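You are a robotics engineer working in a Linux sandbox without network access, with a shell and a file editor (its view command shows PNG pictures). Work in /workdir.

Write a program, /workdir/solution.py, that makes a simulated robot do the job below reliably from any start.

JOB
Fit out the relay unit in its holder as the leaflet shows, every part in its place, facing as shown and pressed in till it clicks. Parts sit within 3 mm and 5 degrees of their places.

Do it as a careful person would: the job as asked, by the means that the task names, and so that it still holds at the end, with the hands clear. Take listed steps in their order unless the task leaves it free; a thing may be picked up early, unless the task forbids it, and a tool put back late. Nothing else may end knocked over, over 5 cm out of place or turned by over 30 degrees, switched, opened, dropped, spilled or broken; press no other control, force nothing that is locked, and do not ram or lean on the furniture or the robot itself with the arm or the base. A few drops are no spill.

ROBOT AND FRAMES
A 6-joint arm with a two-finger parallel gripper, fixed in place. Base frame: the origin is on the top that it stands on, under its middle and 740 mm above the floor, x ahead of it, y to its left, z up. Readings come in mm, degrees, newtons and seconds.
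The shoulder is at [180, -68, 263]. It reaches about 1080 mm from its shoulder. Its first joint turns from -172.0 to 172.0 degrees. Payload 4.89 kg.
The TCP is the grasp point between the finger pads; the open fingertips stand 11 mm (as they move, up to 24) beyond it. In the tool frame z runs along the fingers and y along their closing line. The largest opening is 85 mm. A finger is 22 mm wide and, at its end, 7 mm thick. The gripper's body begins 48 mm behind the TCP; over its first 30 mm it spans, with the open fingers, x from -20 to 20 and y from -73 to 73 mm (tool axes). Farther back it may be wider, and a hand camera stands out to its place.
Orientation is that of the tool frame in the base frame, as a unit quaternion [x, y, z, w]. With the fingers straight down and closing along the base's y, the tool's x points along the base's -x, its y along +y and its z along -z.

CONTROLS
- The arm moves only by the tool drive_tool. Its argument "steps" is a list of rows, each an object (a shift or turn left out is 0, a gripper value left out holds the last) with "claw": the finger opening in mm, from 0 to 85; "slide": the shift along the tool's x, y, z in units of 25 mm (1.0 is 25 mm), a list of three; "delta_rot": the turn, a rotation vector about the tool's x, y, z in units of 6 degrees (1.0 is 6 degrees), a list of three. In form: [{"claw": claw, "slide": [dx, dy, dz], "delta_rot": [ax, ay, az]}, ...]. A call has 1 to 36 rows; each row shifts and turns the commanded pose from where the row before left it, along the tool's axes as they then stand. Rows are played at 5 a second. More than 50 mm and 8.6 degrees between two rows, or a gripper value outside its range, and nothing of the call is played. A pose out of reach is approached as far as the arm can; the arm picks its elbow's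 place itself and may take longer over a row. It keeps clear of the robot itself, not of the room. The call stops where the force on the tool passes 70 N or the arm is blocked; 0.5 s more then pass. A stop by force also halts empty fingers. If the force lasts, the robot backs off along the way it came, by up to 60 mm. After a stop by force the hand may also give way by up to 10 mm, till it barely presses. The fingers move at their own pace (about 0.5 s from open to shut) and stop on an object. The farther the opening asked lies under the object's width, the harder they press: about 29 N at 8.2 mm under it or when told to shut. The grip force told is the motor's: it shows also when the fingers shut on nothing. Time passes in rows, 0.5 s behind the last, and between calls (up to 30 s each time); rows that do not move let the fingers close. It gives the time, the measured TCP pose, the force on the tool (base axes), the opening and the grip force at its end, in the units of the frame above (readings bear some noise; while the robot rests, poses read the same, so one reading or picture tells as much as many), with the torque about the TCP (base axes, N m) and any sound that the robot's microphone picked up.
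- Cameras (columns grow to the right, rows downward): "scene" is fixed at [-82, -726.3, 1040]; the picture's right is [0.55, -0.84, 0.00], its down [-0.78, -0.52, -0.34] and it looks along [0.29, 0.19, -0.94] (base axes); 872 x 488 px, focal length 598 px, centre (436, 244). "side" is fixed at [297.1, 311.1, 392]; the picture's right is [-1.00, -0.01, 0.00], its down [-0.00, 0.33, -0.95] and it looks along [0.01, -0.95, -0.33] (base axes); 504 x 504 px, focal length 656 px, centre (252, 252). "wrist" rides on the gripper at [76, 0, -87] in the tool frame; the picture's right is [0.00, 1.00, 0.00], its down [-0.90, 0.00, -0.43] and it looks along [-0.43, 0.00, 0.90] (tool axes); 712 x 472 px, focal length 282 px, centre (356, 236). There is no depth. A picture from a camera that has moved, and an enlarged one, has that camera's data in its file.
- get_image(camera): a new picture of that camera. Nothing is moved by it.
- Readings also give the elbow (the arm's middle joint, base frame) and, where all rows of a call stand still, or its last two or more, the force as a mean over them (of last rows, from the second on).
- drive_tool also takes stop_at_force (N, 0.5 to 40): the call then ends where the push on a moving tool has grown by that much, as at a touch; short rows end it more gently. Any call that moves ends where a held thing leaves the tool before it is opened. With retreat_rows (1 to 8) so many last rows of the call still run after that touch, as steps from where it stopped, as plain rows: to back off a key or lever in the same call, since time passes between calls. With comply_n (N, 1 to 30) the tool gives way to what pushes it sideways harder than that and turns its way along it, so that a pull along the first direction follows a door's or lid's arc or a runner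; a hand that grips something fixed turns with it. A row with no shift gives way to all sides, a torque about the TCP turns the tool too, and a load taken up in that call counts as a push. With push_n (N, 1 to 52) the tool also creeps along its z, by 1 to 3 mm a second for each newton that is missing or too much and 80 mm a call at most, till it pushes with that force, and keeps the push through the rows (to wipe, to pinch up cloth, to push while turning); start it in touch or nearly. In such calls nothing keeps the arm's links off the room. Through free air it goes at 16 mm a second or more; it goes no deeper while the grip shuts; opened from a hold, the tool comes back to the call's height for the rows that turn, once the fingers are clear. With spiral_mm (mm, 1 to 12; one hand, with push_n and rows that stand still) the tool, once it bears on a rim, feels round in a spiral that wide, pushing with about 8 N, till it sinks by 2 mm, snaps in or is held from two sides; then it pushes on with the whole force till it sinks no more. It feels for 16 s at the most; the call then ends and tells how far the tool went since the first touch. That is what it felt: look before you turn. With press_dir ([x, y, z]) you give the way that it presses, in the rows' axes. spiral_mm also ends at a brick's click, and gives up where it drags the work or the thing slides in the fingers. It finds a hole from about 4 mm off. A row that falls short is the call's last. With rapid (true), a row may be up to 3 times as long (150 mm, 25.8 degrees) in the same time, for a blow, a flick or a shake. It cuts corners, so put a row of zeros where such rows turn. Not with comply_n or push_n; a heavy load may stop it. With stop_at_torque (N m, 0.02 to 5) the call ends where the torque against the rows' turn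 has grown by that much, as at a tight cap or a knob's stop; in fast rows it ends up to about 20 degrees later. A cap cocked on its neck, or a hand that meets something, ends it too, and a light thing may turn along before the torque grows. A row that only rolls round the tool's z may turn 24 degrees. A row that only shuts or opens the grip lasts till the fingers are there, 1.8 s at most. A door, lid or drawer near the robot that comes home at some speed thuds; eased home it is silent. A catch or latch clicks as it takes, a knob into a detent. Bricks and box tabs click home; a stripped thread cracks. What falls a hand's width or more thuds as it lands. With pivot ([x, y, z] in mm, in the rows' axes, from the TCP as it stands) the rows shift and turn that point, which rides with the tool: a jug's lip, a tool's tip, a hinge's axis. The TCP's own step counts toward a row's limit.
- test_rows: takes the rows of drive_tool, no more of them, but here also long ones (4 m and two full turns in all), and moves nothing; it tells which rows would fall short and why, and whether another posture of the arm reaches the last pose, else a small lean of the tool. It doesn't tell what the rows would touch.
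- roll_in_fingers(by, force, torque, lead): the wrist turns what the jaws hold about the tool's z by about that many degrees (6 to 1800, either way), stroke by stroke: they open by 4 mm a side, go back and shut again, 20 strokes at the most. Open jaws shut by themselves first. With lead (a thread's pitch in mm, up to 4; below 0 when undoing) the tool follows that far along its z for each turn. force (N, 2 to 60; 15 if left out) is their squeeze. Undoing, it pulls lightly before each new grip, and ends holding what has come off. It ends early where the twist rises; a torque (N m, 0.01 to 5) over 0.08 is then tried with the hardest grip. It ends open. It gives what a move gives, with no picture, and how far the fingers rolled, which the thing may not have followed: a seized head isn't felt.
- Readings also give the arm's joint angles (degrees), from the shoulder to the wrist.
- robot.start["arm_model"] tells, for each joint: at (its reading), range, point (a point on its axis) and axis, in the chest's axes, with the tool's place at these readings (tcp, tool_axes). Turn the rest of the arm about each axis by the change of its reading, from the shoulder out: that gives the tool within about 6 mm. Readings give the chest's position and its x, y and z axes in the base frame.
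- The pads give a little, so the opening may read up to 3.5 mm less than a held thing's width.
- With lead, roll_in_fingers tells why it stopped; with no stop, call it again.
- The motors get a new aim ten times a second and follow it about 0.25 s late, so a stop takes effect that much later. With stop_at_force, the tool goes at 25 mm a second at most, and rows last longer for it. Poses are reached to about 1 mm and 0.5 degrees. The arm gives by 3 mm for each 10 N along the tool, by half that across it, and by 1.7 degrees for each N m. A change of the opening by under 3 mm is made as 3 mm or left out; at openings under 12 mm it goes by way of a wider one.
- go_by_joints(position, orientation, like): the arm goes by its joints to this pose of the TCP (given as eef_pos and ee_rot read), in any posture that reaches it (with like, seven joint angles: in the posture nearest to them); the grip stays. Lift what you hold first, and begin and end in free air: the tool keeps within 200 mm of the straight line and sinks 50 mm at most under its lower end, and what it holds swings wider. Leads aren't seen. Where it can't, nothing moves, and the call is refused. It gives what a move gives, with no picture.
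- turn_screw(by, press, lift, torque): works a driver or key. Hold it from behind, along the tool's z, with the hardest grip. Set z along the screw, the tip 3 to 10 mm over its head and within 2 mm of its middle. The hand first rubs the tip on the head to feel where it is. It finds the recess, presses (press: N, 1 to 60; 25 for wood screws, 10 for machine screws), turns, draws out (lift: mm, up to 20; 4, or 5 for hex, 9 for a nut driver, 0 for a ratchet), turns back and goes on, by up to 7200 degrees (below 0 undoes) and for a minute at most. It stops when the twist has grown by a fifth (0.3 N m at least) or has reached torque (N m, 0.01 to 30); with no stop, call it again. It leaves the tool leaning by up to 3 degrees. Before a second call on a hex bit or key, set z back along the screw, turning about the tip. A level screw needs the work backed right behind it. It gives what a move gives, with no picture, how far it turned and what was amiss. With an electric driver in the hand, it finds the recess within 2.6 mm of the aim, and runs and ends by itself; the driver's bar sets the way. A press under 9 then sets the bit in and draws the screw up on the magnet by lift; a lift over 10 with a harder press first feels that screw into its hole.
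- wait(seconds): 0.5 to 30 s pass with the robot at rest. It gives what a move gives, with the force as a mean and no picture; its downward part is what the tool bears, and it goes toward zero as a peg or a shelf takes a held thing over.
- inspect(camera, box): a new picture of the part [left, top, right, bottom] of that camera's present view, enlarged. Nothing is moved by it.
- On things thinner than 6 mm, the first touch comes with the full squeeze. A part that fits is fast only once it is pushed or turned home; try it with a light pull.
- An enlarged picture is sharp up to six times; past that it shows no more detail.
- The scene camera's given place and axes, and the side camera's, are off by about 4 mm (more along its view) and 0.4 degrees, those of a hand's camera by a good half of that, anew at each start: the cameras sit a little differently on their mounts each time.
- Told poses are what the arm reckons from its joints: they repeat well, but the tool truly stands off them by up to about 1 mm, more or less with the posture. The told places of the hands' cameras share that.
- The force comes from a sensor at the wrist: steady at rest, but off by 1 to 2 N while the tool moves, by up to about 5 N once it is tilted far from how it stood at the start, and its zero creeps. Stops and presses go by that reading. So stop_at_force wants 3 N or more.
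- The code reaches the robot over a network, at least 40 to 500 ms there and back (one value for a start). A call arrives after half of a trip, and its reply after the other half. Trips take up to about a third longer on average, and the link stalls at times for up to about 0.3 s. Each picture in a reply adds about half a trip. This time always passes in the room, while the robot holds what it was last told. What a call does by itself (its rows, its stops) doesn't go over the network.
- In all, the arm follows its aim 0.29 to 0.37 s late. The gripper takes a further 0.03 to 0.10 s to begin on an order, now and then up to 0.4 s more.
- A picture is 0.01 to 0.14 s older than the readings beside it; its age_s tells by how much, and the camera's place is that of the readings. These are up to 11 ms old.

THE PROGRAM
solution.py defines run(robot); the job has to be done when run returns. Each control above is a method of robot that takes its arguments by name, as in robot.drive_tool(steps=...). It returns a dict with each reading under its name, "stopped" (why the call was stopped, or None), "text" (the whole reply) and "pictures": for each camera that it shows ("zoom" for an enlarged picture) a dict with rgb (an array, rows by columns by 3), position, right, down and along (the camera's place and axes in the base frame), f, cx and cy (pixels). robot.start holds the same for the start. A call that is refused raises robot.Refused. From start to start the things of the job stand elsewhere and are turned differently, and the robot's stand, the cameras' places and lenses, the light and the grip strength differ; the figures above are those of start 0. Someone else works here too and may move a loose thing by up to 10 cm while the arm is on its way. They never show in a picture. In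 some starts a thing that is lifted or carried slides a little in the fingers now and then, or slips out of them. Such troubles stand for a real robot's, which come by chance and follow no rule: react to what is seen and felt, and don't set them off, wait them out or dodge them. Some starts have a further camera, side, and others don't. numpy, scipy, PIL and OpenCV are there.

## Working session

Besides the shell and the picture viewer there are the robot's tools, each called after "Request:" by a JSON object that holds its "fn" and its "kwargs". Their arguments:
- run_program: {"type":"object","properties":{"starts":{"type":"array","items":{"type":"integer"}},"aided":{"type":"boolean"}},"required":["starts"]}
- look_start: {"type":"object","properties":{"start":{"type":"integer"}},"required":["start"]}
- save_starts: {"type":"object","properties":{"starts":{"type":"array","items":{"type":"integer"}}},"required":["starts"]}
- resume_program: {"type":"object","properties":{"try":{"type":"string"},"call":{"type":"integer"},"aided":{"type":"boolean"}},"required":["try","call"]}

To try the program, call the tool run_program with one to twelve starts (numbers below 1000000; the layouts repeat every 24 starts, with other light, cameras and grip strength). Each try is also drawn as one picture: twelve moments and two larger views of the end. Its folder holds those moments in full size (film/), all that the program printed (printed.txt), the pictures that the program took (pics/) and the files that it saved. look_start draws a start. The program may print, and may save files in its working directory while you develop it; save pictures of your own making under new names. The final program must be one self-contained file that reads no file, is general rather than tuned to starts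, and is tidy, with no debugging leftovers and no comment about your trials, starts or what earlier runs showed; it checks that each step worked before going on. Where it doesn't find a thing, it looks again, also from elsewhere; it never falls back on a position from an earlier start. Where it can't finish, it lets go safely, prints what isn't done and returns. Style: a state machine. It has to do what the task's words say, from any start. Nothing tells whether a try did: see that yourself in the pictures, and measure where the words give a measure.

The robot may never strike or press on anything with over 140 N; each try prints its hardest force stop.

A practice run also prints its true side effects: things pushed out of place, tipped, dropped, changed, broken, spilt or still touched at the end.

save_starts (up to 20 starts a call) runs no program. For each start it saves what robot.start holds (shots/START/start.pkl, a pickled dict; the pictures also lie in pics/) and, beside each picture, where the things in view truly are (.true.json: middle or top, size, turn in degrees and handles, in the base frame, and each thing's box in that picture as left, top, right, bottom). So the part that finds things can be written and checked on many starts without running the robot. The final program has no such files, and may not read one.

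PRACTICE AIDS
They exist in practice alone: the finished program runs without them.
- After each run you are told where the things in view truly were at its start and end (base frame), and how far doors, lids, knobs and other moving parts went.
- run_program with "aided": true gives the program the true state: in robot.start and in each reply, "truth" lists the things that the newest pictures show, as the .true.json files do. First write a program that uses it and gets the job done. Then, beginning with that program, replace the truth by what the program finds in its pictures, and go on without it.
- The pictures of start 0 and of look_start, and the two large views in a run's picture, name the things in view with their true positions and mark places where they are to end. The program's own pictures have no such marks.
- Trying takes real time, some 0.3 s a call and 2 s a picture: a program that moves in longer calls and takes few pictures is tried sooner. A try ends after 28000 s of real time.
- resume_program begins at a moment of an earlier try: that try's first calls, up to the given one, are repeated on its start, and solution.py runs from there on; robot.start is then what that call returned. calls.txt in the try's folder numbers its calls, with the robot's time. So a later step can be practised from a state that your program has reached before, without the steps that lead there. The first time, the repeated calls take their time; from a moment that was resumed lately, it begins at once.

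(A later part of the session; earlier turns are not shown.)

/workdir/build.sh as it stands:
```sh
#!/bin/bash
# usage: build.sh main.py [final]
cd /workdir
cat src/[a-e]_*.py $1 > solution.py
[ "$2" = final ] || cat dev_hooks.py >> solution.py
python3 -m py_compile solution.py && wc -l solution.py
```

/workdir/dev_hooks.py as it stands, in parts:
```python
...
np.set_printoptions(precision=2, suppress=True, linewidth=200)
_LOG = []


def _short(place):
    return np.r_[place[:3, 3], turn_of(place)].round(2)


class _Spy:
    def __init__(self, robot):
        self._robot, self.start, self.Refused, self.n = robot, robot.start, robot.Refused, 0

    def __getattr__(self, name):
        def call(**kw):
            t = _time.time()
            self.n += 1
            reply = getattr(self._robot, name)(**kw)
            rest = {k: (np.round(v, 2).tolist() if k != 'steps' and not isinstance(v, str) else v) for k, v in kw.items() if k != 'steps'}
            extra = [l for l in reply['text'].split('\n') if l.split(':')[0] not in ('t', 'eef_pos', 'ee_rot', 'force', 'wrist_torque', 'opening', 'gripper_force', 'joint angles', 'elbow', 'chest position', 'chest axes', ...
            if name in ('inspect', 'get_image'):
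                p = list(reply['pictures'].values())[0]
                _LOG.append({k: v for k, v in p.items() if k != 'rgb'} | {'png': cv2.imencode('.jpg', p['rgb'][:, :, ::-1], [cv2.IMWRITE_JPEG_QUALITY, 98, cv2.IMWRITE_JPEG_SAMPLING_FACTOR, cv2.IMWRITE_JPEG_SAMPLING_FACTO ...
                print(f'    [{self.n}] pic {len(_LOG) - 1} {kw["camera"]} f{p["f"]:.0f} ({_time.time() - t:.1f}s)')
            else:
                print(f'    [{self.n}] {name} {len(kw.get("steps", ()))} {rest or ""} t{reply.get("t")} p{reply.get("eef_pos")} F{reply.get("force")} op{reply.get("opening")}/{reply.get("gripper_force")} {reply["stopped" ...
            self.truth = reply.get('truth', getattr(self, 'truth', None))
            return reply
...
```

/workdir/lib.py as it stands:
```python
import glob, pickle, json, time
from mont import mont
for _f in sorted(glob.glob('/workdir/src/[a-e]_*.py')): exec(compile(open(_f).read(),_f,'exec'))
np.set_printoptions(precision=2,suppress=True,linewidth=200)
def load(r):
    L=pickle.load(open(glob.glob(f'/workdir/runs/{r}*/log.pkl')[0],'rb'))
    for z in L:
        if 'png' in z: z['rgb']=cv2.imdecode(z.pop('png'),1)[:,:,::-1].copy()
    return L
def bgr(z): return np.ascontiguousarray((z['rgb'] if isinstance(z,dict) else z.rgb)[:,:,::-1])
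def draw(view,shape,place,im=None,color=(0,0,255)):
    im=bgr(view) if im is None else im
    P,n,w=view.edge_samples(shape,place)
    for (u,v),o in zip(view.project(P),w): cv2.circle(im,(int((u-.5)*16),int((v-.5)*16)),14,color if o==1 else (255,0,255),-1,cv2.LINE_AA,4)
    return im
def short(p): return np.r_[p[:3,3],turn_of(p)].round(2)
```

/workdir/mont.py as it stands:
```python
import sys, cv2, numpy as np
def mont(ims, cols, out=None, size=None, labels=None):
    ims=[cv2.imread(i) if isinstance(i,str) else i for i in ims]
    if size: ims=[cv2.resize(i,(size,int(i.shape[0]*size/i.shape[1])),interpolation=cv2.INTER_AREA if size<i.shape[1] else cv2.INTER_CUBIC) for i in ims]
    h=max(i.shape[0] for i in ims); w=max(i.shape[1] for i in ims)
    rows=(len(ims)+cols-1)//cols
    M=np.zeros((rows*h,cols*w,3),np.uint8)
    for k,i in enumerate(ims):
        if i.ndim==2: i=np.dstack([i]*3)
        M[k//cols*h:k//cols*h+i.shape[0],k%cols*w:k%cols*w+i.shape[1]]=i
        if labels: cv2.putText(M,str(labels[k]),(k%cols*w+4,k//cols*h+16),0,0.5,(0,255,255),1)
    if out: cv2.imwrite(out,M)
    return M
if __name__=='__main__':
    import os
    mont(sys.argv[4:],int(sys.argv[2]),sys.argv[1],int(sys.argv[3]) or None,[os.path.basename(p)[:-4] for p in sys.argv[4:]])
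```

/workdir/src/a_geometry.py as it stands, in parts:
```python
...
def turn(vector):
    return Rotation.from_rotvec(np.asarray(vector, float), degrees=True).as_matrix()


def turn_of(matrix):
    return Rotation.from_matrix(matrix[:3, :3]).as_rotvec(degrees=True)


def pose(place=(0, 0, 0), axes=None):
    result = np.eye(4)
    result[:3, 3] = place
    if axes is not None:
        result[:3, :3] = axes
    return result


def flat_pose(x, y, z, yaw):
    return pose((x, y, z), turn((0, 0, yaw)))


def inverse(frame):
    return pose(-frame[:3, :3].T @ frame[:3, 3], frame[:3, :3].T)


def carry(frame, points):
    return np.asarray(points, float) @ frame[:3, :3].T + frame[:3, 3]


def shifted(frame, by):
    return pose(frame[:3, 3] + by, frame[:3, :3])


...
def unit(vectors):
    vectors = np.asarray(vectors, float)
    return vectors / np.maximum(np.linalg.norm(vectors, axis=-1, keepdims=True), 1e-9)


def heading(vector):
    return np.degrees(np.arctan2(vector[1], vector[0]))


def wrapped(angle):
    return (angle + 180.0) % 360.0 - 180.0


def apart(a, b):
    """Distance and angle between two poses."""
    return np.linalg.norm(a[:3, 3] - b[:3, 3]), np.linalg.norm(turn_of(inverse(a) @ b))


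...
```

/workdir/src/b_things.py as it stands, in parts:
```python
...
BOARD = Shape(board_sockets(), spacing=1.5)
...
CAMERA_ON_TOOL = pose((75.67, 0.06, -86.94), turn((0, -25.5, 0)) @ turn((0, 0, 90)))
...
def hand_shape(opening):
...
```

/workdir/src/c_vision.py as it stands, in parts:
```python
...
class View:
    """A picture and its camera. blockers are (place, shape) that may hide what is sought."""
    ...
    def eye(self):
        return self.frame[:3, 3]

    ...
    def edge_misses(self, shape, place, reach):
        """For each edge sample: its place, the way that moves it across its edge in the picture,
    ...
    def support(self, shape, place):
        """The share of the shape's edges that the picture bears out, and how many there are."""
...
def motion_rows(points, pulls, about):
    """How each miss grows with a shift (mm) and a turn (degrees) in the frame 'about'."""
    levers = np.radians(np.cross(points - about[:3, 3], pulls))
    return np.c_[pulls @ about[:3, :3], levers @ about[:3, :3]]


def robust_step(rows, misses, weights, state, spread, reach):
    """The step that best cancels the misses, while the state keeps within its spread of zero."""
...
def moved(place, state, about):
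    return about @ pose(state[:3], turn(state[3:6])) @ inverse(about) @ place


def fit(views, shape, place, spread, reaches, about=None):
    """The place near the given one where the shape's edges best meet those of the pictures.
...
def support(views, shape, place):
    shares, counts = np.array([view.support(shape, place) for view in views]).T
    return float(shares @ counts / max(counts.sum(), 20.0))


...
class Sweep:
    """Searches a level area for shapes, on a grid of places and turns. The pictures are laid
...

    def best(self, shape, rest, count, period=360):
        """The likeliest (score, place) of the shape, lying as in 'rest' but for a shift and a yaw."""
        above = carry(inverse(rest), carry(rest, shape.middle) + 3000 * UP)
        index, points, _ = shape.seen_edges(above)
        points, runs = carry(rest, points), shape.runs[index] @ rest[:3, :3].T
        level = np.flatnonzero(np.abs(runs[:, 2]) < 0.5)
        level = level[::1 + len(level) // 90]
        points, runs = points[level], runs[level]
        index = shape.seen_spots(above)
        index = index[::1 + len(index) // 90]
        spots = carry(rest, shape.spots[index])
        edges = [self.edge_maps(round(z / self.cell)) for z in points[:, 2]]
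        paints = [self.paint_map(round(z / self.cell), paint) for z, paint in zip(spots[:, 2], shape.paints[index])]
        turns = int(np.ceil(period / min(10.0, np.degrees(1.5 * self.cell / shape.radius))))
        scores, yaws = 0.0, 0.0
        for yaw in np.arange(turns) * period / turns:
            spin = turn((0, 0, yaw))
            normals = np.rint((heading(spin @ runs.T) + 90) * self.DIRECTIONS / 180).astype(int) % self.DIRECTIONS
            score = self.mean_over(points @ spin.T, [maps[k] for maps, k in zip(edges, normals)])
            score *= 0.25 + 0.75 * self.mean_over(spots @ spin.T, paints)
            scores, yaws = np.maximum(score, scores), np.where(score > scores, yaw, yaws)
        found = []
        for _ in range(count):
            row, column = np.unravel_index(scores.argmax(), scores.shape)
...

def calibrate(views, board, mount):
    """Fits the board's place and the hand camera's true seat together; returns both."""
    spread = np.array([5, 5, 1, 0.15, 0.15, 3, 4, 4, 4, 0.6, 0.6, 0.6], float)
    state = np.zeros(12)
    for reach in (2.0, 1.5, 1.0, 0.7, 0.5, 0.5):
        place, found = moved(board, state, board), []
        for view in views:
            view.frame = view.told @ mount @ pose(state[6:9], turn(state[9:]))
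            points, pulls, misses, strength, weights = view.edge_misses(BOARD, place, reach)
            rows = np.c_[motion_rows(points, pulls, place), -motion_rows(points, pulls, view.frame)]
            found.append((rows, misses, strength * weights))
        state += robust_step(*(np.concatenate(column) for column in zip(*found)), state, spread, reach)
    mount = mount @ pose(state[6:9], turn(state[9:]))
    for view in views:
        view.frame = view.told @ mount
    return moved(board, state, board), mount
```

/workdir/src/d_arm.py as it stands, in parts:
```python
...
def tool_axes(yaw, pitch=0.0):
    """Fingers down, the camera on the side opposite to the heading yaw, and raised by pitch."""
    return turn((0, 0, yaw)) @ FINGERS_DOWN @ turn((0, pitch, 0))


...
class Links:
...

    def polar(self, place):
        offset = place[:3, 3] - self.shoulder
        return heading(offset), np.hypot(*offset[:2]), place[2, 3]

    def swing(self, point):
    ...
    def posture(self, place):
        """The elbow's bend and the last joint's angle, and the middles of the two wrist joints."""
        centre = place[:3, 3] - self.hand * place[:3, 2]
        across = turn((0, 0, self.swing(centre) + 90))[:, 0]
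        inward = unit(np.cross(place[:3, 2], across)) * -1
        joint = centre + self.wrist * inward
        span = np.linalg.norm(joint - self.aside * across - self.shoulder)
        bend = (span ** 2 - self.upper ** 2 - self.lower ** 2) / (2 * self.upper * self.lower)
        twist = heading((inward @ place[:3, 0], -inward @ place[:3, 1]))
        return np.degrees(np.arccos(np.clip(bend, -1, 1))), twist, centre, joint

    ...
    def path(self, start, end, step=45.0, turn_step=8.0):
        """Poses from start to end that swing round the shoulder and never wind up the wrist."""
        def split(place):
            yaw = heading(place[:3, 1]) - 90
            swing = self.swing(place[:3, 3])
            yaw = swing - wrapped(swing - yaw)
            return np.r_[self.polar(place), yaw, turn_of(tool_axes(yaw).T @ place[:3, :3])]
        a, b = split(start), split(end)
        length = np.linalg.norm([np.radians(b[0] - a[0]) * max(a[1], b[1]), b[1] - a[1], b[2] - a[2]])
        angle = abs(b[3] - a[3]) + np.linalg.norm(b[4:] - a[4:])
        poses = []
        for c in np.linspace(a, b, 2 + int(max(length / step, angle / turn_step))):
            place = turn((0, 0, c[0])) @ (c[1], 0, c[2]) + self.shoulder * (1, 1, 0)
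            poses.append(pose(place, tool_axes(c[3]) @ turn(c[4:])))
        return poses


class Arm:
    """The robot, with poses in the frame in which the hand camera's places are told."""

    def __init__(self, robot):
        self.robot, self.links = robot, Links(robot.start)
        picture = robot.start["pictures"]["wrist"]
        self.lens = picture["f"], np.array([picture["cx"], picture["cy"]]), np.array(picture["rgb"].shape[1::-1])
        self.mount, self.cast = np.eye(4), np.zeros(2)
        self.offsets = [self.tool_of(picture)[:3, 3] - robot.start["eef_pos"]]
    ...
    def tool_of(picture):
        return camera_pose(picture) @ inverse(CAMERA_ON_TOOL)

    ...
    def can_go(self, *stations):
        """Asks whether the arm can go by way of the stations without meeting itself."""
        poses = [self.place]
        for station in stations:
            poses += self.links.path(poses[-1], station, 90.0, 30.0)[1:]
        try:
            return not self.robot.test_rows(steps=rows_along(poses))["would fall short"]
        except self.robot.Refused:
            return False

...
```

```bash
cd /workdir && sed -i 's/return not self.robot.test_rows(steps=rows_along(poses))\["would fall short"\]/return not self.robot.test_rows(steps=rows_along(poses)).get("would fall short")/' src/d_arm.py && python3 - <<'EOF'
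s=open('dev_hooks.py').read()
s=s.replace("_LOG = []\n","""_LOG = []
_TRACE = open('trace.txt', 'w')
_print = print


def _say(*a):
    _print(*a, file=_TRACE, flush=True)


def print(*a):
    _print(*a)
    _say(*a)
""").replace("print(f'    [","_say(f'    [")
open('dev_hooks.py','w').write(s)
EOF
sed -i 's/print(/_say(/' x_survey.py; ./build.sh x_survey.py; wc -l src/*
```

```text
1022 solution.py
  235 src/a_geometry.py
  143 src/b_things.py
  308 src/c_vision.py
  172 src/d_arm.py
   72 src/e_plan.py
  930 total
```

Request:
{"fn": "run_program", "kwargs": {"starts": [0,12,20,7,22]}}

```text
start 0: the program ran to its end; ended at 47 s after 24 calls; force stops 0; side effects: none; picture: runs/011_start0/film.png
truly, at the start (base frame, mm): power relay middle [192.0, -288.0, 18.0], turned -104.0 degrees; power relay middle [222.0, -203.0, 18.0], turned -120.0 degrees; power relay middle [258.0, -311.0, 18.0], turned -96.0 degrees; power relay middle [288.0, -226.0, 18.0], turned -115.0 degrees; blade fuse middle [194.0, -823.0, 17.0], turned -78.0 degrees; blade fuse middle [204.0, -872.0, 17.0], turned -78.0 degrees; terminal block middle [247.0, -791.0, 16.0], turned -70.0 degrees; terminal block middle [265.0, -879.0, 16.0], turned -84.0 degrees; supply block middle [301.0, -780.0, 16.0], turned -86.0 degrees; processor module middle [318.0, -863.0, 13.0], turned -73.0 degrees; heat sink middle [351.0, -769.0, 17.0], turned -66.0 degrees; buzzer middle [369.0, -852.0, 14.0], turned -78.0 degrees; relay guard middle [346.0, -294.0, 21.0], turned -108.0 degrees
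truly, at the end (base frame, mm): power relay middle [192.0, -288.0, 18.0], turned -104.0 degrees; power relay middle [222.0, -203.0, 18.0], turned -120.0 degrees; power relay middle [258.0, -311.0, 18.0], turned -96.0 degrees; power relay middle [288.0, -226.0, 18.0], turned -115.0 degrees; blade fuse middle [194.0, -823.0, 17.0], turned -78.0 degrees; blade fuse middle [204.0, -872.0, 17.0], turned -78.0 degrees; terminal block middle [247.0, -791.0, 16.0], turned -70.0 degrees; terminal block middle [265.0, -879.0, 16.0], turned -84.0 degrees; supply block middle [301.0, -780.0, 16.0], turned -86.0 degrees; processor module middle [318.0, -863.0, 13.0], turned -73.0 degrees; heat sink middle [351.0, -769.0, 17.0], turned -66.0 degrees; buzzer middle [369.0, -852.0, 14.0], turned -78.0 degrees; relay guard middle [346.0, -294.0, 21.0], turned -108.0 degrees; small parts tray middle [278.0, -831.0, 6.0], turned -78.0 degrees; leaflet middle [551.0, -554.0, 133.0], turned -89.0 degrees; fuse stand middle [199.0, -847.0, 9.0], turned -78.0 degrees

start 12: the program ran to its end; ended at 38 s after 23 calls; force stops 0; side effects: none; picture: runs/011_start12/film.png
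truly, at the start (base frame, mm): power relay middle [321.0, 182.0, 18.0], turned 18.0 degrees; power relay middle [233.0, 163.0, 18.0], turned 2.0 degrees; power relay middle [306.0, 250.0, 18.0], turned 26.0 degrees; power relay middle [218.0, 231.0, 18.0], turned 7.0 degrees; blade fuse middle [853.0, 156.0, 17.0], turned 12.0 degrees; blade fuse middle [902.0, 166.0, 17.0], turned 12.0 degrees; terminal block middle [822.0, 208.0, 16.0], turned 20.0 degrees; terminal block middle [910.0, 227.0, 16.0], turned 6.0 degrees; supply block middle [811.0, 262.0, 16.0], turned 4.0 degrees; processor module middle [894.0, 280.0, 13.0], turned 17.0 degrees; heat sink middle [800.0, 313.0, 17.0], turned 24.0 degrees; buzzer middle [883.0, 331.0, 14.0], turned 12.0 degrees; relay guard middle [246.0, 316.0, 21.0], turned 14.0 degrees; relay unit middle [550.0, 273.0, 18.0], turned 0.0 degrees; relay kit tray middle [261.0, 246.0, 6.0], turned 12.0 degrees; leaflet middle [606.0, 544.0, 133.0], turned -4.0 degrees
truly, at the end (base frame, mm): power relay middle [321.0, 182.0, 18.0], turned 18.0 degrees; power relay middle [233.0, 163.0, 18.0], turned 2.0 degrees; power relay middle [306.0, 250.0, 18.0], turned 26.0 degrees; power relay middle [218.0, 231.0, 18.0], turned 7.0 degrees; blade fuse middle [853.0, 156.0, 17.0], turned 12.0 degrees; blade fuse middle [902.0, 166.0, 17.0], turned 12.0 degrees; terminal block middle [822.0, 208.0, 16.0], turned 20.0 degrees; terminal block middle [910.0, 227.0, 16.0], turned 6.0 degrees; supply block middle [811.0, 262.0, 16.0], turned 4.0 degrees; processor module middle [894.0, 280.0, 13.0], turned 17.0 degrees; heat sink middle [800.0, 313.0, 17.0], turned 24.0 degrees; buzzer middle [883.0, 331.0, 14.0], turned 12.0 degrees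; relay guard middle [246.0, 316.0, 21.0], turned 14.0 degrees; relay kit tray middle [261.0, 246.0, 6.0], turned 12.0 degrees; relay unit middle [550.0, 273.0, 18.0], turned 0.0 degrees; leaflet middle [606.0, 544.0, 133.0], turned -4.0 degrees

start 20: the program ran to its end; ended at 49 s after 24 calls; force stops 0; side effects: none; picture: runs/011_start20/film.png
truly, at the start (base frame, mm): power relay middle [172.0, -321.0, 18.0], turned -77.0 degrees; power relay middle [161.0, -231.0, 18.0], turned -93.0 degrees; power relay middle [241.0, -312.0, 18.0], turned -69.0 degrees; power relay middle [231.0, -223.0, 18.0], turned -88.0 degrees; blade fuse middle [93.0, -832.0, 17.0], turned -92.0 degrees; blade fuse middle [92.0, -882.0, 17.0], turned -92.0 degrees; terminal block middle [152.0, -814.0, 16.0], turned -84.0 degrees; terminal block middle [149.0, -904.0, 16.0], turned -98.0 degrees; supply block middle [207.0, -815.0, 16.0], turned -100.0 degrees; processor module middle [205.0, -900.0, 13.0], turned -87.0 degrees; heat sink middle [259.0, -817.0, 17.0], turned -80.0 degrees; buzzer middle [257.0, -902.0, 14.0], turned -92.0 degrees; relay guard middle [312.0, -258.0, 21.0], turned -81.0 degrees
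truly, at the end (base frame, mm): power relay middle [172.0, -321.0, 18.0], turned -77.0 degrees; power relay middle [161.0, -231.0, 18.0], turned -93.0 degrees; power relay middle [241.0, -312.0, 18.0], turned -69.0 degrees; power relay middle [231.0, -223.0, 18.0], turned -88.0 degrees; blade fuse middle [93.0, -832.0, 17.0], turned -92.0 degrees; blade fuse middle [92.0, -882.0, 17.0], turned -92.0 degrees; terminal block middle [152.0, -814.0, 16.0], turned -84.0 degrees; terminal block middle [149.0, -904.0, 16.0], turned -98.0 degrees; supply block middle [207.0, -815.0, 16.0], turned -100.0 degrees; processor module middle [205.0, -900.0, 13.0], turned -87.0 degrees; heat sink middle [259.0, -817.0, 17.0], turned -80.0 degrees; buzzer middle [257.0, -902.0, 14.0], turned -92.0 degrees; relay guard middle [312.0, -258.0, 21.0], turned -81.0 degrees; relay kit tray middle [241.0, -267.0, 6.0], turned -83.0 degrees; relay unit middle [223.0, -550.0, 18.0], turned -90.0 degrees; leaflet middle [504.0, -572.0, 133.0], turned -89.0 degrees

start 7: the program ran to its end; ended at 38 s after 23 calls; force stops 0; side effects: none; picture: runs/011_start7/film.png
truly, at the start (base frame, mm): power relay middle [185.0, -303.0, 18.0], turned -93.0 degrees; power relay middle [199.0, -214.0, 18.0], turned -109.0 degrees; power relay middle [254.0, -314.0, 18.0], turned -85.0 degrees; power relay middle [268.0, -225.0, 18.0], turned -104.0 degrees; blade fuse middle [224.0, -794.0, 17.0], turned -102.0 degrees; blade fuse middle [214.0, -843.0, 17.0], turned -102.0 degrees; terminal block middle [285.0, -787.0, 16.0], turned -94.0 degrees; terminal block middle [266.0, -875.0, 16.0], turned -108.0 degrees; supply block middle [339.0, -799.0, 16.0], turned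 -110.0 degrees; processor module middle [321.0, -882.0, 13.0], turned -97.0 degrees; heat sink middle [390.0, -810.0, 17.0], turned -90.0 degrees; buzzer middle [372.0, -893.0, 14.0], turned -102.0 degrees; relay guard middle [337.0, -281.0, 21.0], turned -97.0 degrees; leaflet middle [536.0, -448.0, 133.0], turned -94.0 degrees; relay kit tray middle [266.0, -270.0, 6.0], turned -99.0 degrees; scrap tray middle [228.0, 100.0, 13.0], turned -90.0 degrees
truly, at the end (base frame, mm): power relay middle [254.0, -314.0, 18.0], turned -85.0 degrees; blade fuse middle [224.0, -794.0, 17.0], turned -102.0 degrees; blade fuse middle [214.0, -843.0, 17.0], turned -102.0 degrees; terminal block middle [285.0, -787.0, 16.0], turned -94.0 degrees; terminal block middle [266.0, -875.0, 16.0], turned -108.0 degrees; supply block middle [339.0, -799.0, 16.0], turned -110.0 degrees; processor module middle [321.0, -882.0, 13.0], turned -97.0 degrees; heat sink middle [390.0, -810.0, 17.0], turned -90.0 degrees; buzzer middle [372.0, -893.0, 14.0], turned -102.0 degrees; relay guard middle [337.0, -281.0, 21.0], turned -97.0 degrees; small parts tray middle [297.0, -836.0, 6.0], turned -102.0 degrees; fuse stand middle [219.0, -819.0, 9.0], turned -102.0 degrees; relay unit middle [273.0, -550.0, 18.0], turned -90.0 degrees; leaflet middle [536.0, -448.0, 133.0], turned -94.0 degrees

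start 22: the program ran to its end; ended at 42 s after 23 calls; force stops 0; side effects: none; picture: runs/011_start22/film.png
truly, at the start (base frame, mm): power relay middle [183.0, -338.0, 18.0], turned -81.0 degrees; power relay middle [179.0, -248.0, 18.0], turned -97.0 degrees; power relay middle [253.0, -335.0, 18.0], turned -73.0 degrees; power relay middle [249.0, -245.0, 18.0], turned -92.0 degrees; blade fuse middle [219.0, -814.0, 17.0], turned -95.0 degrees; blade fuse middle [215.0, -864.0, 17.0], turned -95.0 degrees; terminal block middle [279.0, -799.0, 16.0], turned -87.0 degrees; terminal block middle [271.0, -889.0, 16.0], turned -101.0 degrees; supply block middle [334.0, -804.0, 16.0], turned -103.0 degrees; processor module middle [326.0, -889.0, 13.0], turned -90.0 degrees; heat sink middle [386.0, -809.0, 17.0], turned -83.0 degrees; buzzer middle [378.0, -894.0, 14.0], turned -95.0 degrees; relay guard middle [328.0, -286.0, 21.0], turned -85.0 degrees; relay kit tray middle [256.0, -290.0, 6.0], turned -87.0 degrees; leaflet middle [575.0, -526.0, 133.0], turned -89.0 degrees; relay unit middle [273.0, -550.0, 18.0], turned -90.0 degrees
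truly, at the end (base frame, mm): power relay middle [183.0, -338.0, 18.0], turned -81.0 degrees; power relay middle [179.0, -248.0, 18.0], turned -97.0 degrees; power relay middle [253.0, -335.0, 18.0], turned -73.0 degrees; power relay middle [249.0, -245.0, 18.0], turned -92.0 degrees; blade fuse middle [219.0, -814.0, 17.0], turned -95.0 degrees; blade fuse middle [215.0, -864.0, 17.0], turned -95.0 degrees; terminal block middle [279.0, -799.0, 16.0], turned -87.0 degrees; terminal block middle [271.0, -889.0, 16.0], turned -101.0 degrees; supply block middle [334.0, -804.0, 16.0], turned -103.0 degrees; processor module middle [326.0, -889.0, 13.0], turned -90.0 degrees; heat sink middle [386.0, -809.0, 17.0], turned -83.0 degrees; buzzer middle [378.0, -894.0, 14.0], turned -95.0 degrees; relay guard middle [328.0, -286.0, 21.0], turned -85.0 degrees; small parts tray middle [297.0, -846.0, 6.0], turned -95.0 degrees; fuse stand middle [217.0, -839.0, 9.0], turned -95.0 degrees; leaflet middle [575.0, -526.0, 133.0], turned -89.0 degrees
```

```bash
cd /workdir && cat runs/011_start20/trace.txt | cut -c1-220 | head -40; grep -h "^\[(\|^board" runs/011_start*/trace.txt | cut -c1-300; python3 - <<'EOF'
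from lib import *
ims=[]
for s in (0,12,20,7):
    L=load(f'011_start{s}')
    ims+=[bgr(L[i]) for i in (0,1,7,8,9,10)]
mont(ims,6,'v/a.png',330)
EOF
```

```text
board 0.6985542178153992 [ 228.1  -540.08    0.     -0.     -0.    -91.91]
    [1] test_rows 9  tNone pNone FNone opNone/None  would fall short: row 2, 3, 4, 5, 6, 7, 8, 9 (row 2: the arm would meet the robot's body; short by 82.0 mm and 2.0 degrees; another posture of the arm reaches the last 
    [2] test_rows 9  tNone pNone FNone opNone/None  every row is in reach (0.5s)
    [3] drive_tool 18  t6.3 p[304.7, -544.0, 345.8] F[-0.1, -0.7, 0.3] op11.9/0.2  joints allow a turn about the tool's z of: [240.0, -100.0] (3.6s)
share 0.2 True
    [4] pic 0 wrist f282 (2.5s)
board 0.7949345111846924 [ 224.8  -548.97    0.      0.      0.    -89.99]
[(0.87, array([ 176.86, -854.98,    0.  ,    0.  ,    0.  ,   86.8 ])), (0.8, array([ 242.75, -272.97,    0.  ,    0.  ,    0.  ,  -83.56])), (0.37, array([ 182.84, -776.98,    0.  ,    0.  ,    0.  ,  -89.99])), (0.34, 
    [5] drive_tool 5  t9.6 p[317.1, -549.7, 167.4] F[0.0, 0.1, -0.1] op11.9/0.1  joints allow a turn about the tool's z of: [240.0, -100.0] (2.1s)
True [ 317.33 -549.01  167.04    0.01 -155.      0.  ] 0.0
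    [6] pic 1 wrist f874 (1.8s)
    [7] drive_tool 5  t12.2 p[255.4, -549.5, 118.1] F[0.5, 0.1, 1.3] op11.9/0.1  joints allow a turn about the tool's z of: [260.0, -90.0] (2.0s)
True [ 256.64 -549.03  117.57   -0.02  175.      0.  ] 0.0
    [8] pic 2 wrist f544 (2.3s)
    [9] drive_tool 14  t16.7 p[222.8, -549.6, 167.1] F[0.2, 0.1, 0.5] op11.9/0.1  joints allow a turn about the tool's z of: [170.0, -170.0] (3.5s)
True [ 224.74 -549.35  166.62  120.94  120.96  -12.71] 0.0
    [10] pic 3 wrist f512 (2.0s)
    [11] drive_tool 7  t19.7 p[224.3, -637.1, 84.3] F[1.4, 0.3, 0.7] op11.9/0.1  joints allow a turn about the tool's z of: [170.0, -170.0] (2.5s)
True [ 224.76 -636.85   84.62 -107.27 -107.29  -33.82] 0.0
    [12] pic 4 wrist f440 (3.4s)
    [13] drive_tool 13  t24.1 p[137.8, -550.2, 101.5] F[1.8, -0.1, 0.5] op11.9/0.1  joints allow a turn about the tool's z of: [100.0, -240.0] (3.7s)
True [ 139.28 -548.93  101.54 -173.86   -0.02  -46.59] 0.0
    [14] pic 5 wrist f669 (1.6s)
    [15] drive_tool 32  t32.2 p[262.3, -511.1, 126.0] F[-0.3, -0.7, 0.2] op11.9/0.0  joints allow a turn about the tool's z of: [300.0, -50.0] (5.6s)
True [ 263.15 -510.69  126.17   65.33 -157.67    5.72] 0.0
    [16] pic 6 wrist f416 (2.9s)
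    [17] drive_tool 9  t36.2 p[271.8, -855.8, 151.9] F[0.2, -0.2, -0.3] op11.9/0.0  joints allow a turn about the tool's z of: [250.0, -90.0] (3.7s)
True [ 271.72 -855.02  151.77    0.01 -155.      0.  ] 1.6019847609313425 270
    [18] pic 7 wrist f421 (1.8s)
    [19] drive_tool 16  t38.2 p[263.8, -856.8, 152.7] F[0.5, -0.3, -0.3] op11.9/0.1  out of reach, approached as far as the arm can: row 2 (row 2: joint 3 at its end (1 is at the shoulder); short by 6.0 mm and 5.0 degree
False [ 176.8  -878.81  167.84  127.27  127.29   -0.  ] 0.0 260
    [20] pic 8 wrist f415 (2.5s)
    [21] drive_tool 17  t43.4 p[335.7, -273.6, 152.9] F[0.2, -0.8, 0.1] op11.9/0.0  joints allow a turn about the tool's z of: [220.0, -120.0] (3.8s)
True [ 337.62 -273.01  151.77    0.01 -155.      0.  ] 0.0 270
    [22] pic 9 wrist f410 (3.1s)
    [23] drive_tool 16  t48.2 p[241.6, -297.5, 167.9] F[0.8, 0.1, 0.4] op11.9/0.0  joints allow a turn about the tool's z of: [160.0, -180.0] (3.2s)
True [ 242.7  -296.8   167.84  127.27  127.29   -0.  ] 0.0 260
    [24] pic 10 wrist f456 (2.0s)
board 0.6831841468811035 [ 282.   -557.88    0.     -0.     -0.    -91.91]
board 0.732741117477417 [ 273.21 -551.58    0.      0.      0.    -89.99]
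[(0.82, array([ 279.16, -275.58,    0.  ,    0.  ,    0.  ,   70.72])), (0.8, array([ 279.26, -833.58,    0.  ,    0.  ,    0.  ,  -80.35])), (0.36, array([ 201.15, -251.59,    0.  ,    0.  ,    0.  ,   70.72])), (0.36, array([ 267.24, -755.58,    0.  ,    0.  ,    0.  ,  -80.35]))]
board 0.7312038540840149 [552.   269.88   0.     0.     0.     0.  ]
board 0.7352353930473328 [552.   272.88   0.     0.     0.     0.  ]
[(0.83, array([864.  , 236.88,   0.  ,   0.  ,   0.  ,   9.64])), (0.82, array([264.  , 248.88,   0.  ,   0.  ,   0.  ,   9.64])), (0.39, array([276.  , 170.88,   0.  ,   0.  ,   0.  ,   9.64])), (0.37, array([786.  , 224.88,   0.  ,   0.  ,   0.  ,   9.64]))]
board 0.6985542178153992 [ 228.1  -540.08    0.     -0.     -0.    -91.91]
board 0.7949345111846924 [ 224.8  -548.97    0.      0.      0.    -89.99]
[(0.87, array([ 176.86, -854.98,    0.  ,    0.  ,    0.  ,   86.8 ])), (0.8, array([ 242.75, -272.97,    0.  ,    0.  ,    0.  ,  -83.56])), (0.37, array([ 182.84, -776.98,    0.  ,    0.  ,    0.  ,  -89.99])), (0.34, array([  98.85, -848.99,    0.  ,    0.  ,    0.  ,   86.8 ]))]
board 0.6389600038528442 [ 282.1  -557.98    0.      0.      0.    -88.09]
board 0.6632305979728699 [ 272.8  -549.28    0.     -0.     -0.    -90.01]
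[(0.87, array([ 254.85, -291.28,    0.  ,    0.  ,    0.  ,  -86.8 ])), (0.8, array([ 296.75, -843.29,    0.  ,    0.  ,    0.  ,   86.78])), (0.46, array([ 176.85, -297.26,    0.  ,    0.  ,    0.  ,  -83.58])), (0.43, array([ 308.77, -765.29,    0.  ,    0.  ,    0.  ,   83.56]))]
board 0.7401302456855774 [ 264.   -551.98    0.     -0.     -0.    -91.91]
board 0.792975664138794 [ 272.99 -552.28    0.      0.      0.    -89.99]
[(0.82, array([ 266.95, -276.28,    0.  ,    0.  ,    0.  ,   80.37])), (0.78, array([ 303.05, -834.27,    0.  ,    0.  ,    0.  ,   77.15])), (0.42, array([ 344.95, -324.26,    0.  ,    0.  ,    0.  ,   -9.63])), (0.38, array([ 188.94, -264.29,    0.  ,    0.  ,    0.  ,   80.37]))]
```

View /workdir/v/a.png

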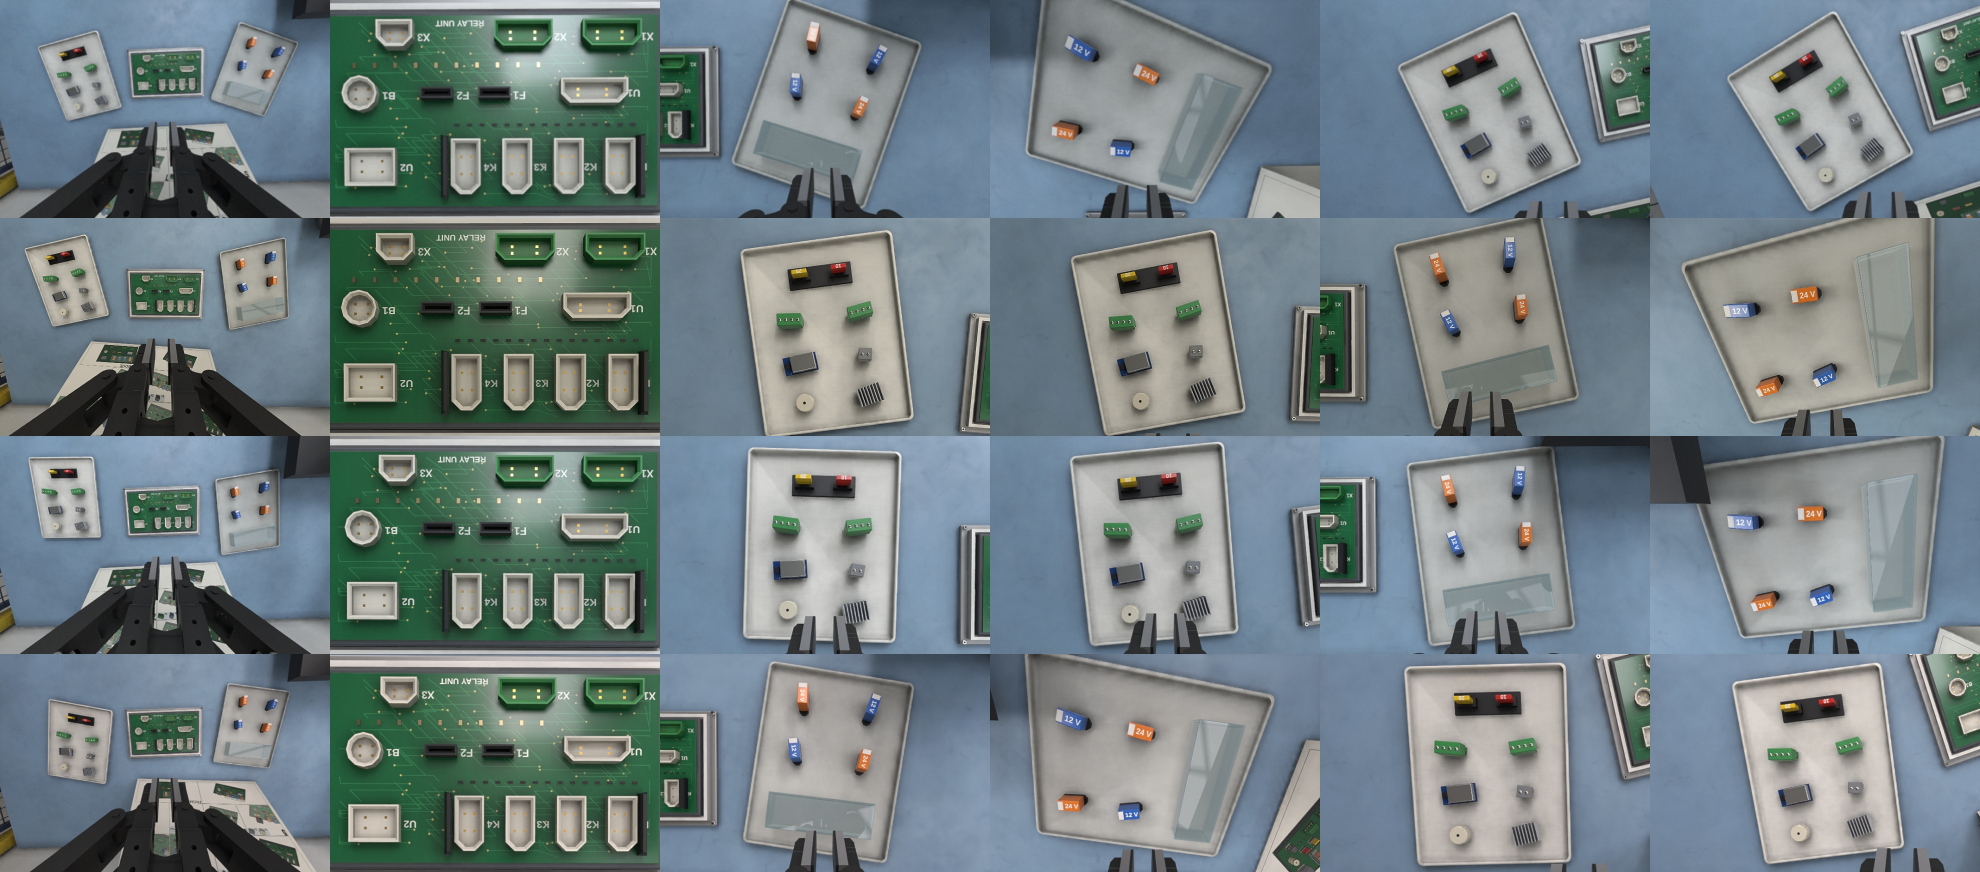

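```bash
cd /workdir && python3 - <<'EOF'
s=open('src/d_arm.py').read()
s=s.replace('''    def polar(self, place):
        offset = place[:3, 3] - self.shoulder
        return heading(offset), np.hypot(*offset[:2]), place[2, 3]
''','''    def centre(self, place):
        return place[:3, 3] - self.hand * place[:3, 2]

    def swung(self, place, angle):
        return pose(self.shoulder) @ flat_pose(0, 0, 0, angle) @ pose(-self.shoulder) @ place
''').replace('''        centre = place[:3, 3] - self.hand * place[:3, 2]
        across''','''        centre = self.centre(place)
        across''').replace("inward = unit(np.cross(place[:3, 2], across)) * -1","inward = unit(np.cross(across, place[:3, 2]))")
i=s.index('        def split(place):'); j=s.index('class Arm:')
s=s[:i]+'''        def split(place):
            centre = self.centre(place)
            offset, swing = centre - self.shoulder, self.swing(centre)
            yaw = swing - wrapped(swing - heading(place[:3, 1]) + 90)
            tilt = turn_of(tool_axes(yaw).T @ place[:3, :3])
            return np.r_[heading(offset), np.hypot(*offset[:2]), place[2, 3], yaw, tilt]

        def join(values):
            bearing, radius, height, yaw, *tilt = values
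            axes = tool_axes(yaw) @ turn(tilt)
            x, y, _ = self.shoulder + turn((0, 0, bearing)) @ (radius, 0, 0) + self.hand * axes[:, 2]
            return pose((x, y, height), axes)

        ends = split(start), split(end)
        fine = [join(values) for values in np.linspace(*ends, 9)]
        length, angle = 8 * np.max([apart(a, b) for a, b in zip(fine, fine[1:])], axis=0)
        return [join(values) for values in np.linspace(*ends, 2 + int(max(length / step, angle / turn_step)))]


'''+s[j:]
open('src/d_arm.py','w').write(s)
s=open('src/c_vision.py').read()
i=s.index('def calibrate(')
s=s[:i]+'''def calibrate(views, board):
    """Fits the board's place and the hand camera's true seat together; returns both."""
    sightings = []
    for view in views:
        rough = Sweep([view], board, (10, 10), 1.5, 110).best(BOARD, np.eye(4), 1, (-4, 4))[0][1]
        sightings.append(fit([view], BOARD, rough, (3, 3, 4, 0.5, 0.5, 2), (2.0, 1.5, 1.0, 0.7)))
    spread = np.array([10, 10, 1, 0.15, 0.15, 3, 4, 4, 4, 0.5, 0.5, 0.5])
    state, corners = np.zeros(12), BOARD.corners[::7]
    for stage, reach in enumerate((8.0, 3.0, 1.0, 0.7, 0.5)):
        place, mount, found = moved(board, state, board), pose(state[6:9], turn(state[9:])), []
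        for view, sighting in zip(views, sightings):
            view.frame = view.told @ mount
            if stage < 2:
                points = np.repeat(carry(place, corners), 3, axis=0)
                pulls = np.tile(np.eye(3), (len(corners), 1))
                misses = (carry(place, corners) - carry(view.frame @ inverse(view.told) @ sighting, corners)).ravel()
                weights = np.ones(len(misses))
            else:
                points, pulls, misses, strength, weights = view.edge_misses(BOARD, place, reach)
                weights = strength * weights
            rows = np.c_[motion_rows(points, pulls, place), -motion_rows(points, pulls, view.frame)]
            found.append((rows, misses, weights))
        state += robust_step(*(np.concatenate(column) for column in zip(*found)), state, spread, reach)
    mount = pose(state[6:9], turn(state[9:]))
    for view in views:
        view.frame = view.told @ mount
    return moved(board, state, board), mount
'''
s=s.replace("def best(self, shape, rest, count, period=360):","def best(self, shape, rest, count, turns=(0, 360)):")
s=s.replace('''        turns = int(np.ceil(period / min(10.0, np.degrees(1.5 * self.cell / shape.radius))))
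''','').replace("for yaw in np.arange(turns) * period / turns:","for yaw in np.arange(*turns, min(10.0, np.degrees(1.5 * self.cell / shape.radius))):")
open('src/c_vision.py','w').write(s)
EOF
cat >> lib.py <<'EOF'
def hand_view(z,mount=None,cast=(0,0),opening=12): return View(z,mount,cast,[(Arm.tool_of(z),hand_shape(round(z.get('opening',opening))))])
EOF
cat > t9.py <<'EOF'
from lib import *
C={}
for s in (0,12,20,7,22):
    L=load(f'011_start{s}'); V=[hand_view(z) for z in L if z['tag']=='cal']; t=time.time()
    B,m=calibrate(V,L[1]['board']); print(s,short(B),short(m),round(time.time()-t,1),[round(support([v],BOARD,B),2) for v in V])
    print('   per-view',*[short(inverse(B)@fit([v],BOARD,B,(2,2,2,.05,.05,1),(.7,.5)))[:3] for v in V])
    C[s]=B,m
pickle.dump(C,open('cal.pkl','wb'))
ims=[draw(v,BOARD,B) for v in V]
v=hand_view(L[0],m); im=draw(View(L[0],m),hand_shape(12),Arm.tool_of(L[0]))
mont(ims[:5]+[im],3,'v/a.png',660)
EOF
python3 t9.py
```

```text
0 [ 272.72 -550.63   -0.11    0.25    0.06  -90.72] [ 2.26 -0.93 -1.26 -0.09 -0.24  0.77] 1.6 [0.8, 0.83, 0.67, 0.71, 0.84, 0.73]
   per-view [-0.02 -0.01 -0.19] [0.06 0.01 0.01] [ 0.06 -0.19 -0.19] [0.2  0.11 0.35] [ 0.06  0.05 -0.07] [-0.14  0.06  0.16]
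12 [548.76 272.85  -0.07   0.07   0.09  -0.17] [ 3.33  0.98  2.18 -0.04 -0.02 -0.02] 1.3 [0.84, 0.86, 0.82, 0.76, 0.79, 0.85]
   per-view [ 0.01 -0.02  0.04] [-0.02 -0.01 -0.07] [ 0.14 -0.03 -0.16] [0.06 0.26 0.04] [-0.09  0.01 -0.03] [-0.01 -0.01  0.02]
20 [ 223.64 -549.31   -0.      0.08   -0.04  -90.1 ] [ 0.03  0.7  -3.42  0.12 -0.17  0.03] 1.3 [0.86, 0.87, 0.75, 0.79, 0.83, 0.78]
   per-view [-0.02 -0.05 -0.18] [ 0.05  0.01 -0.06] [ 0.04 -0.02  0.01] [ 0.06  0.09 -0.  ] [-0.08  0.01  0.07] [-0.11 -0.1   0.36]
7 [ 271.55 -549.73    0.07   -0.07    0.08  -89.33] [-0.98 -2.05 -3.08  0.1   0.56 -0.62] 1.5 [0.81, 0.86, 0.77, 0.6, 0.81, 0.76]
   per-view [0.08 0.04 0.27] [-0.07 -0.02  0.04] [0.02 0.02 0.01] [0.64 0.03 0.16] [-0.03  0.15 -0.21] [-0.07 -0.01  0.13]
22 [ 271.16 -550.03   -0.05    0.05   -0.11  -89.28] [ 0.15 -1.16 -0.26  0.01 -0.09 -0.53] 1.8 [0.86, 0.82, 0.73, 0.76, 0.85, 0.75]
   per-view [ 0.01 -0.03  0.01] [-0.08 -0.06 -0.2 ] [0.13 0.21 0.04] [ 0.15 -0.09  0.18] [-0.02  0.02 -0.05] [-0.    0.3   0.34]
```

View /workdir/v/a.png

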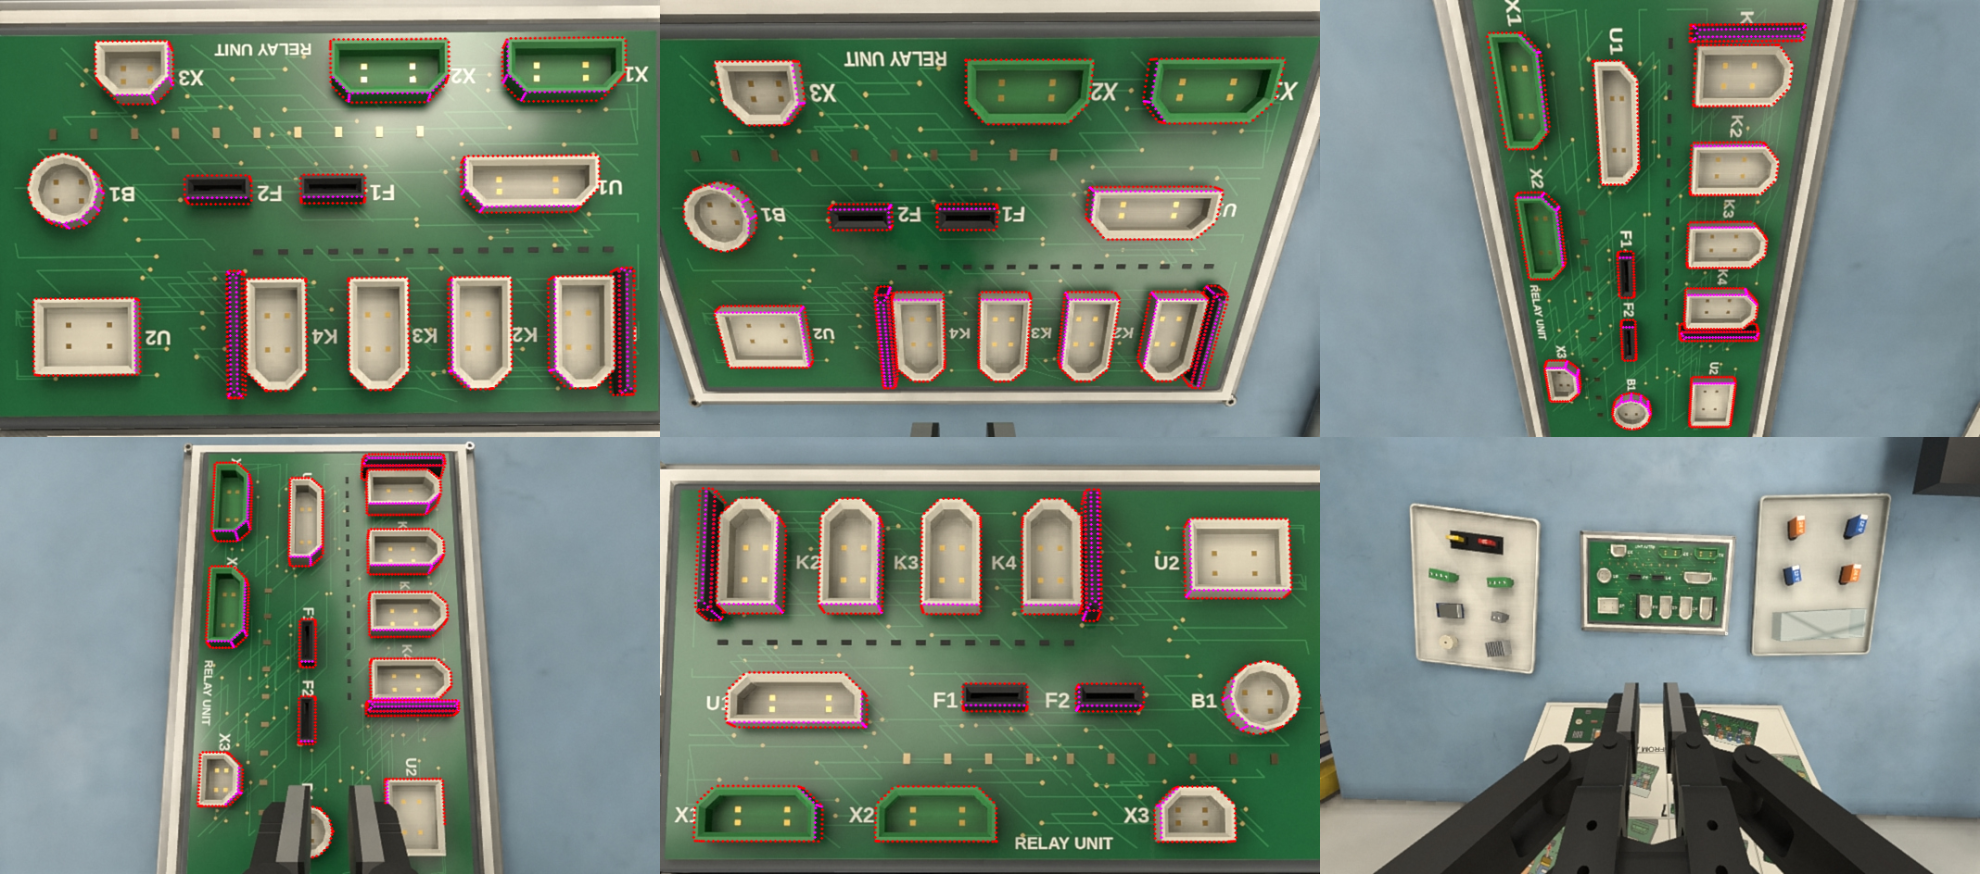

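```bash
cd /workdir && cat > t10.py <<'EOF'
from lib import *
C=pickle.load(open('cal.pkl','rb'))
def cal(views,board,mount,its,nu):
    n=len(views); spread=np.r_[10,10,1,.15,.15,3,4,4,4,.5,.5,.5,[nu]*(3*n)]
    state=np.zeros(12+3*n); state[6:9]=mount[:3,3]; state[9:12]=turn_of(mount)
    for reach in its:
        place,mount,found=moved(board,state,board),pose(state[6:9],turn(state[9:12])),[]
        for k,v in enumerate(views):
            v.frame=shifted(v.told@mount,state[12+3*k:15+3*k])
            p,g,m,s,w=v.edge_misses(BOARD,place,reach); N=np.zeros((len(p),3*n)); N[:,3*k:3*k+3]=-g
            found.append((np.c_[motion_rows(p,g,place),-motion_rows(p,g,v.frame),N],m,s*w))
        state+=robust_step(*(np.concatenate(c) for c in zip(*found)),state,spread,reach)
    mount=pose(state[6:9],turn(state[9:12]))
    return moved(board,state,board),mount,state[12:]
for s in (0,12,20,7,22):
    L=load(f'011_start{s}'); V=[hand_view(z) for z in L if z['tag'] in('cal',)]
    for nu in (0.001,0.1):
        B,m,N=cal(V,flat_pose(*C[s][0][:2,3],0,heading(C[s][0][:3,0])),C[s][1],[1,1,1,1,.7,.7,.7,.5,.5,.5],nu)
        T=CAMERA_ON_TOOL@m@inverse(CAMERA_ON_TOOL)
        print(s,nu,short(B),short(m),'tcp',carry(T,(0,0,20))-(0,0,20),[round(support([v],BOARD,B),2) for v in V], N.std().round(2))
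EOF
python3 t10.py
```

```text
0 0.001 [ 272.72 -550.63   -0.1     0.25    0.06  -90.72] [ 2.25 -0.92 -1.26 -0.09 -0.24  0.77] tcp [ 1.22  1.41 -0.85] [0.8, 0.83, 0.67, 0.71, 0.84, 0.72] 0.0
0 0.1 [ 272.72 -550.67   -0.11    0.23   -0.04  -90.08] [ 2.1  -0.96 -1.26 -0.09 -0.05  0.15] tcp [ 1.24  1.92 -0.85] [0.84, 0.83, 0.71, 0.72, 0.85, 0.72] 0.1
12 0.001 [548.76 272.85  -0.07   0.07   0.09  -0.15] [ 3.34  0.98  2.18 -0.04 -0.01 -0.04] tcp [-1.9   3.33  1.49] [0.84, 0.86, 0.82, 0.75, 0.79, 0.85] 0.0
12 0.1 [548.79 272.86  -0.09   0.05   0.05  -0.16] [ 3.81  0.88  2.17 -0.07 -0.13 -0.08] tcp [-1.86  3.54  1.49] [0.85, 0.86, 0.83, 0.81, 0.8, 0.85] 0.08
20 0.001 [ 223.64 -549.32   -0.      0.08   -0.04  -90.1 ] [ 0.03  0.7  -3.42  0.12 -0.17  0.03] tcp [ 1.07 -0.36 -3.23] [0.86, 0.87, 0.75, 0.79, 0.83, 0.78] 0.0
20 0.1 [ 223.64 -549.31   -0.      0.1    -0.04  -89.98] [-0.02  0.63 -3.39  0.11 -0.13 -0.08] tcp [ 1.1  -0.29 -3.18] [0.87, 0.87, 0.75, 0.82, 0.84, 0.79] 0.07
7 0.001 [ 271.55 -549.73    0.08   -0.06    0.08  -89.34] [-0.98 -2.03 -3.09  0.1   0.55 -0.61] tcp [ 3.37  0.5  -1.78] [0.81, 0.86, 0.77, 0.6, 0.82, 0.76] 0.0
7 0.1 [ 271.65 -549.8    -0.33    0.07    0.    -89.87] [-0.36 -2.62 -2.74 -0.01  0.28 -0.14] tcp [ 3.53  0.32 -1.35] [0.86, 0.86, 0.76, 0.76, 0.84, 0.77] 0.14
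22 0.001 [ 271.15 -550.03   -0.04    0.05   -0.1   -89.26] [ 0.16 -1.14 -0.27  0.02 -0.09 -0.55] tcp [1.18 0.17 0.27] [0.86, 0.82, 0.73, 0.76, 0.85, 0.75] 0.0
22 0.1 [ 271.19 -550.     -0.06    0.04   -0.06  -89.93] [-0.06 -1.3  -0.22 -0.01 -0.18  0.11] tcp [ 1.25 -0.52  0.34] [0.87, 0.86, 0.78, 0.8, 0.86, 0.81] 0.13
```

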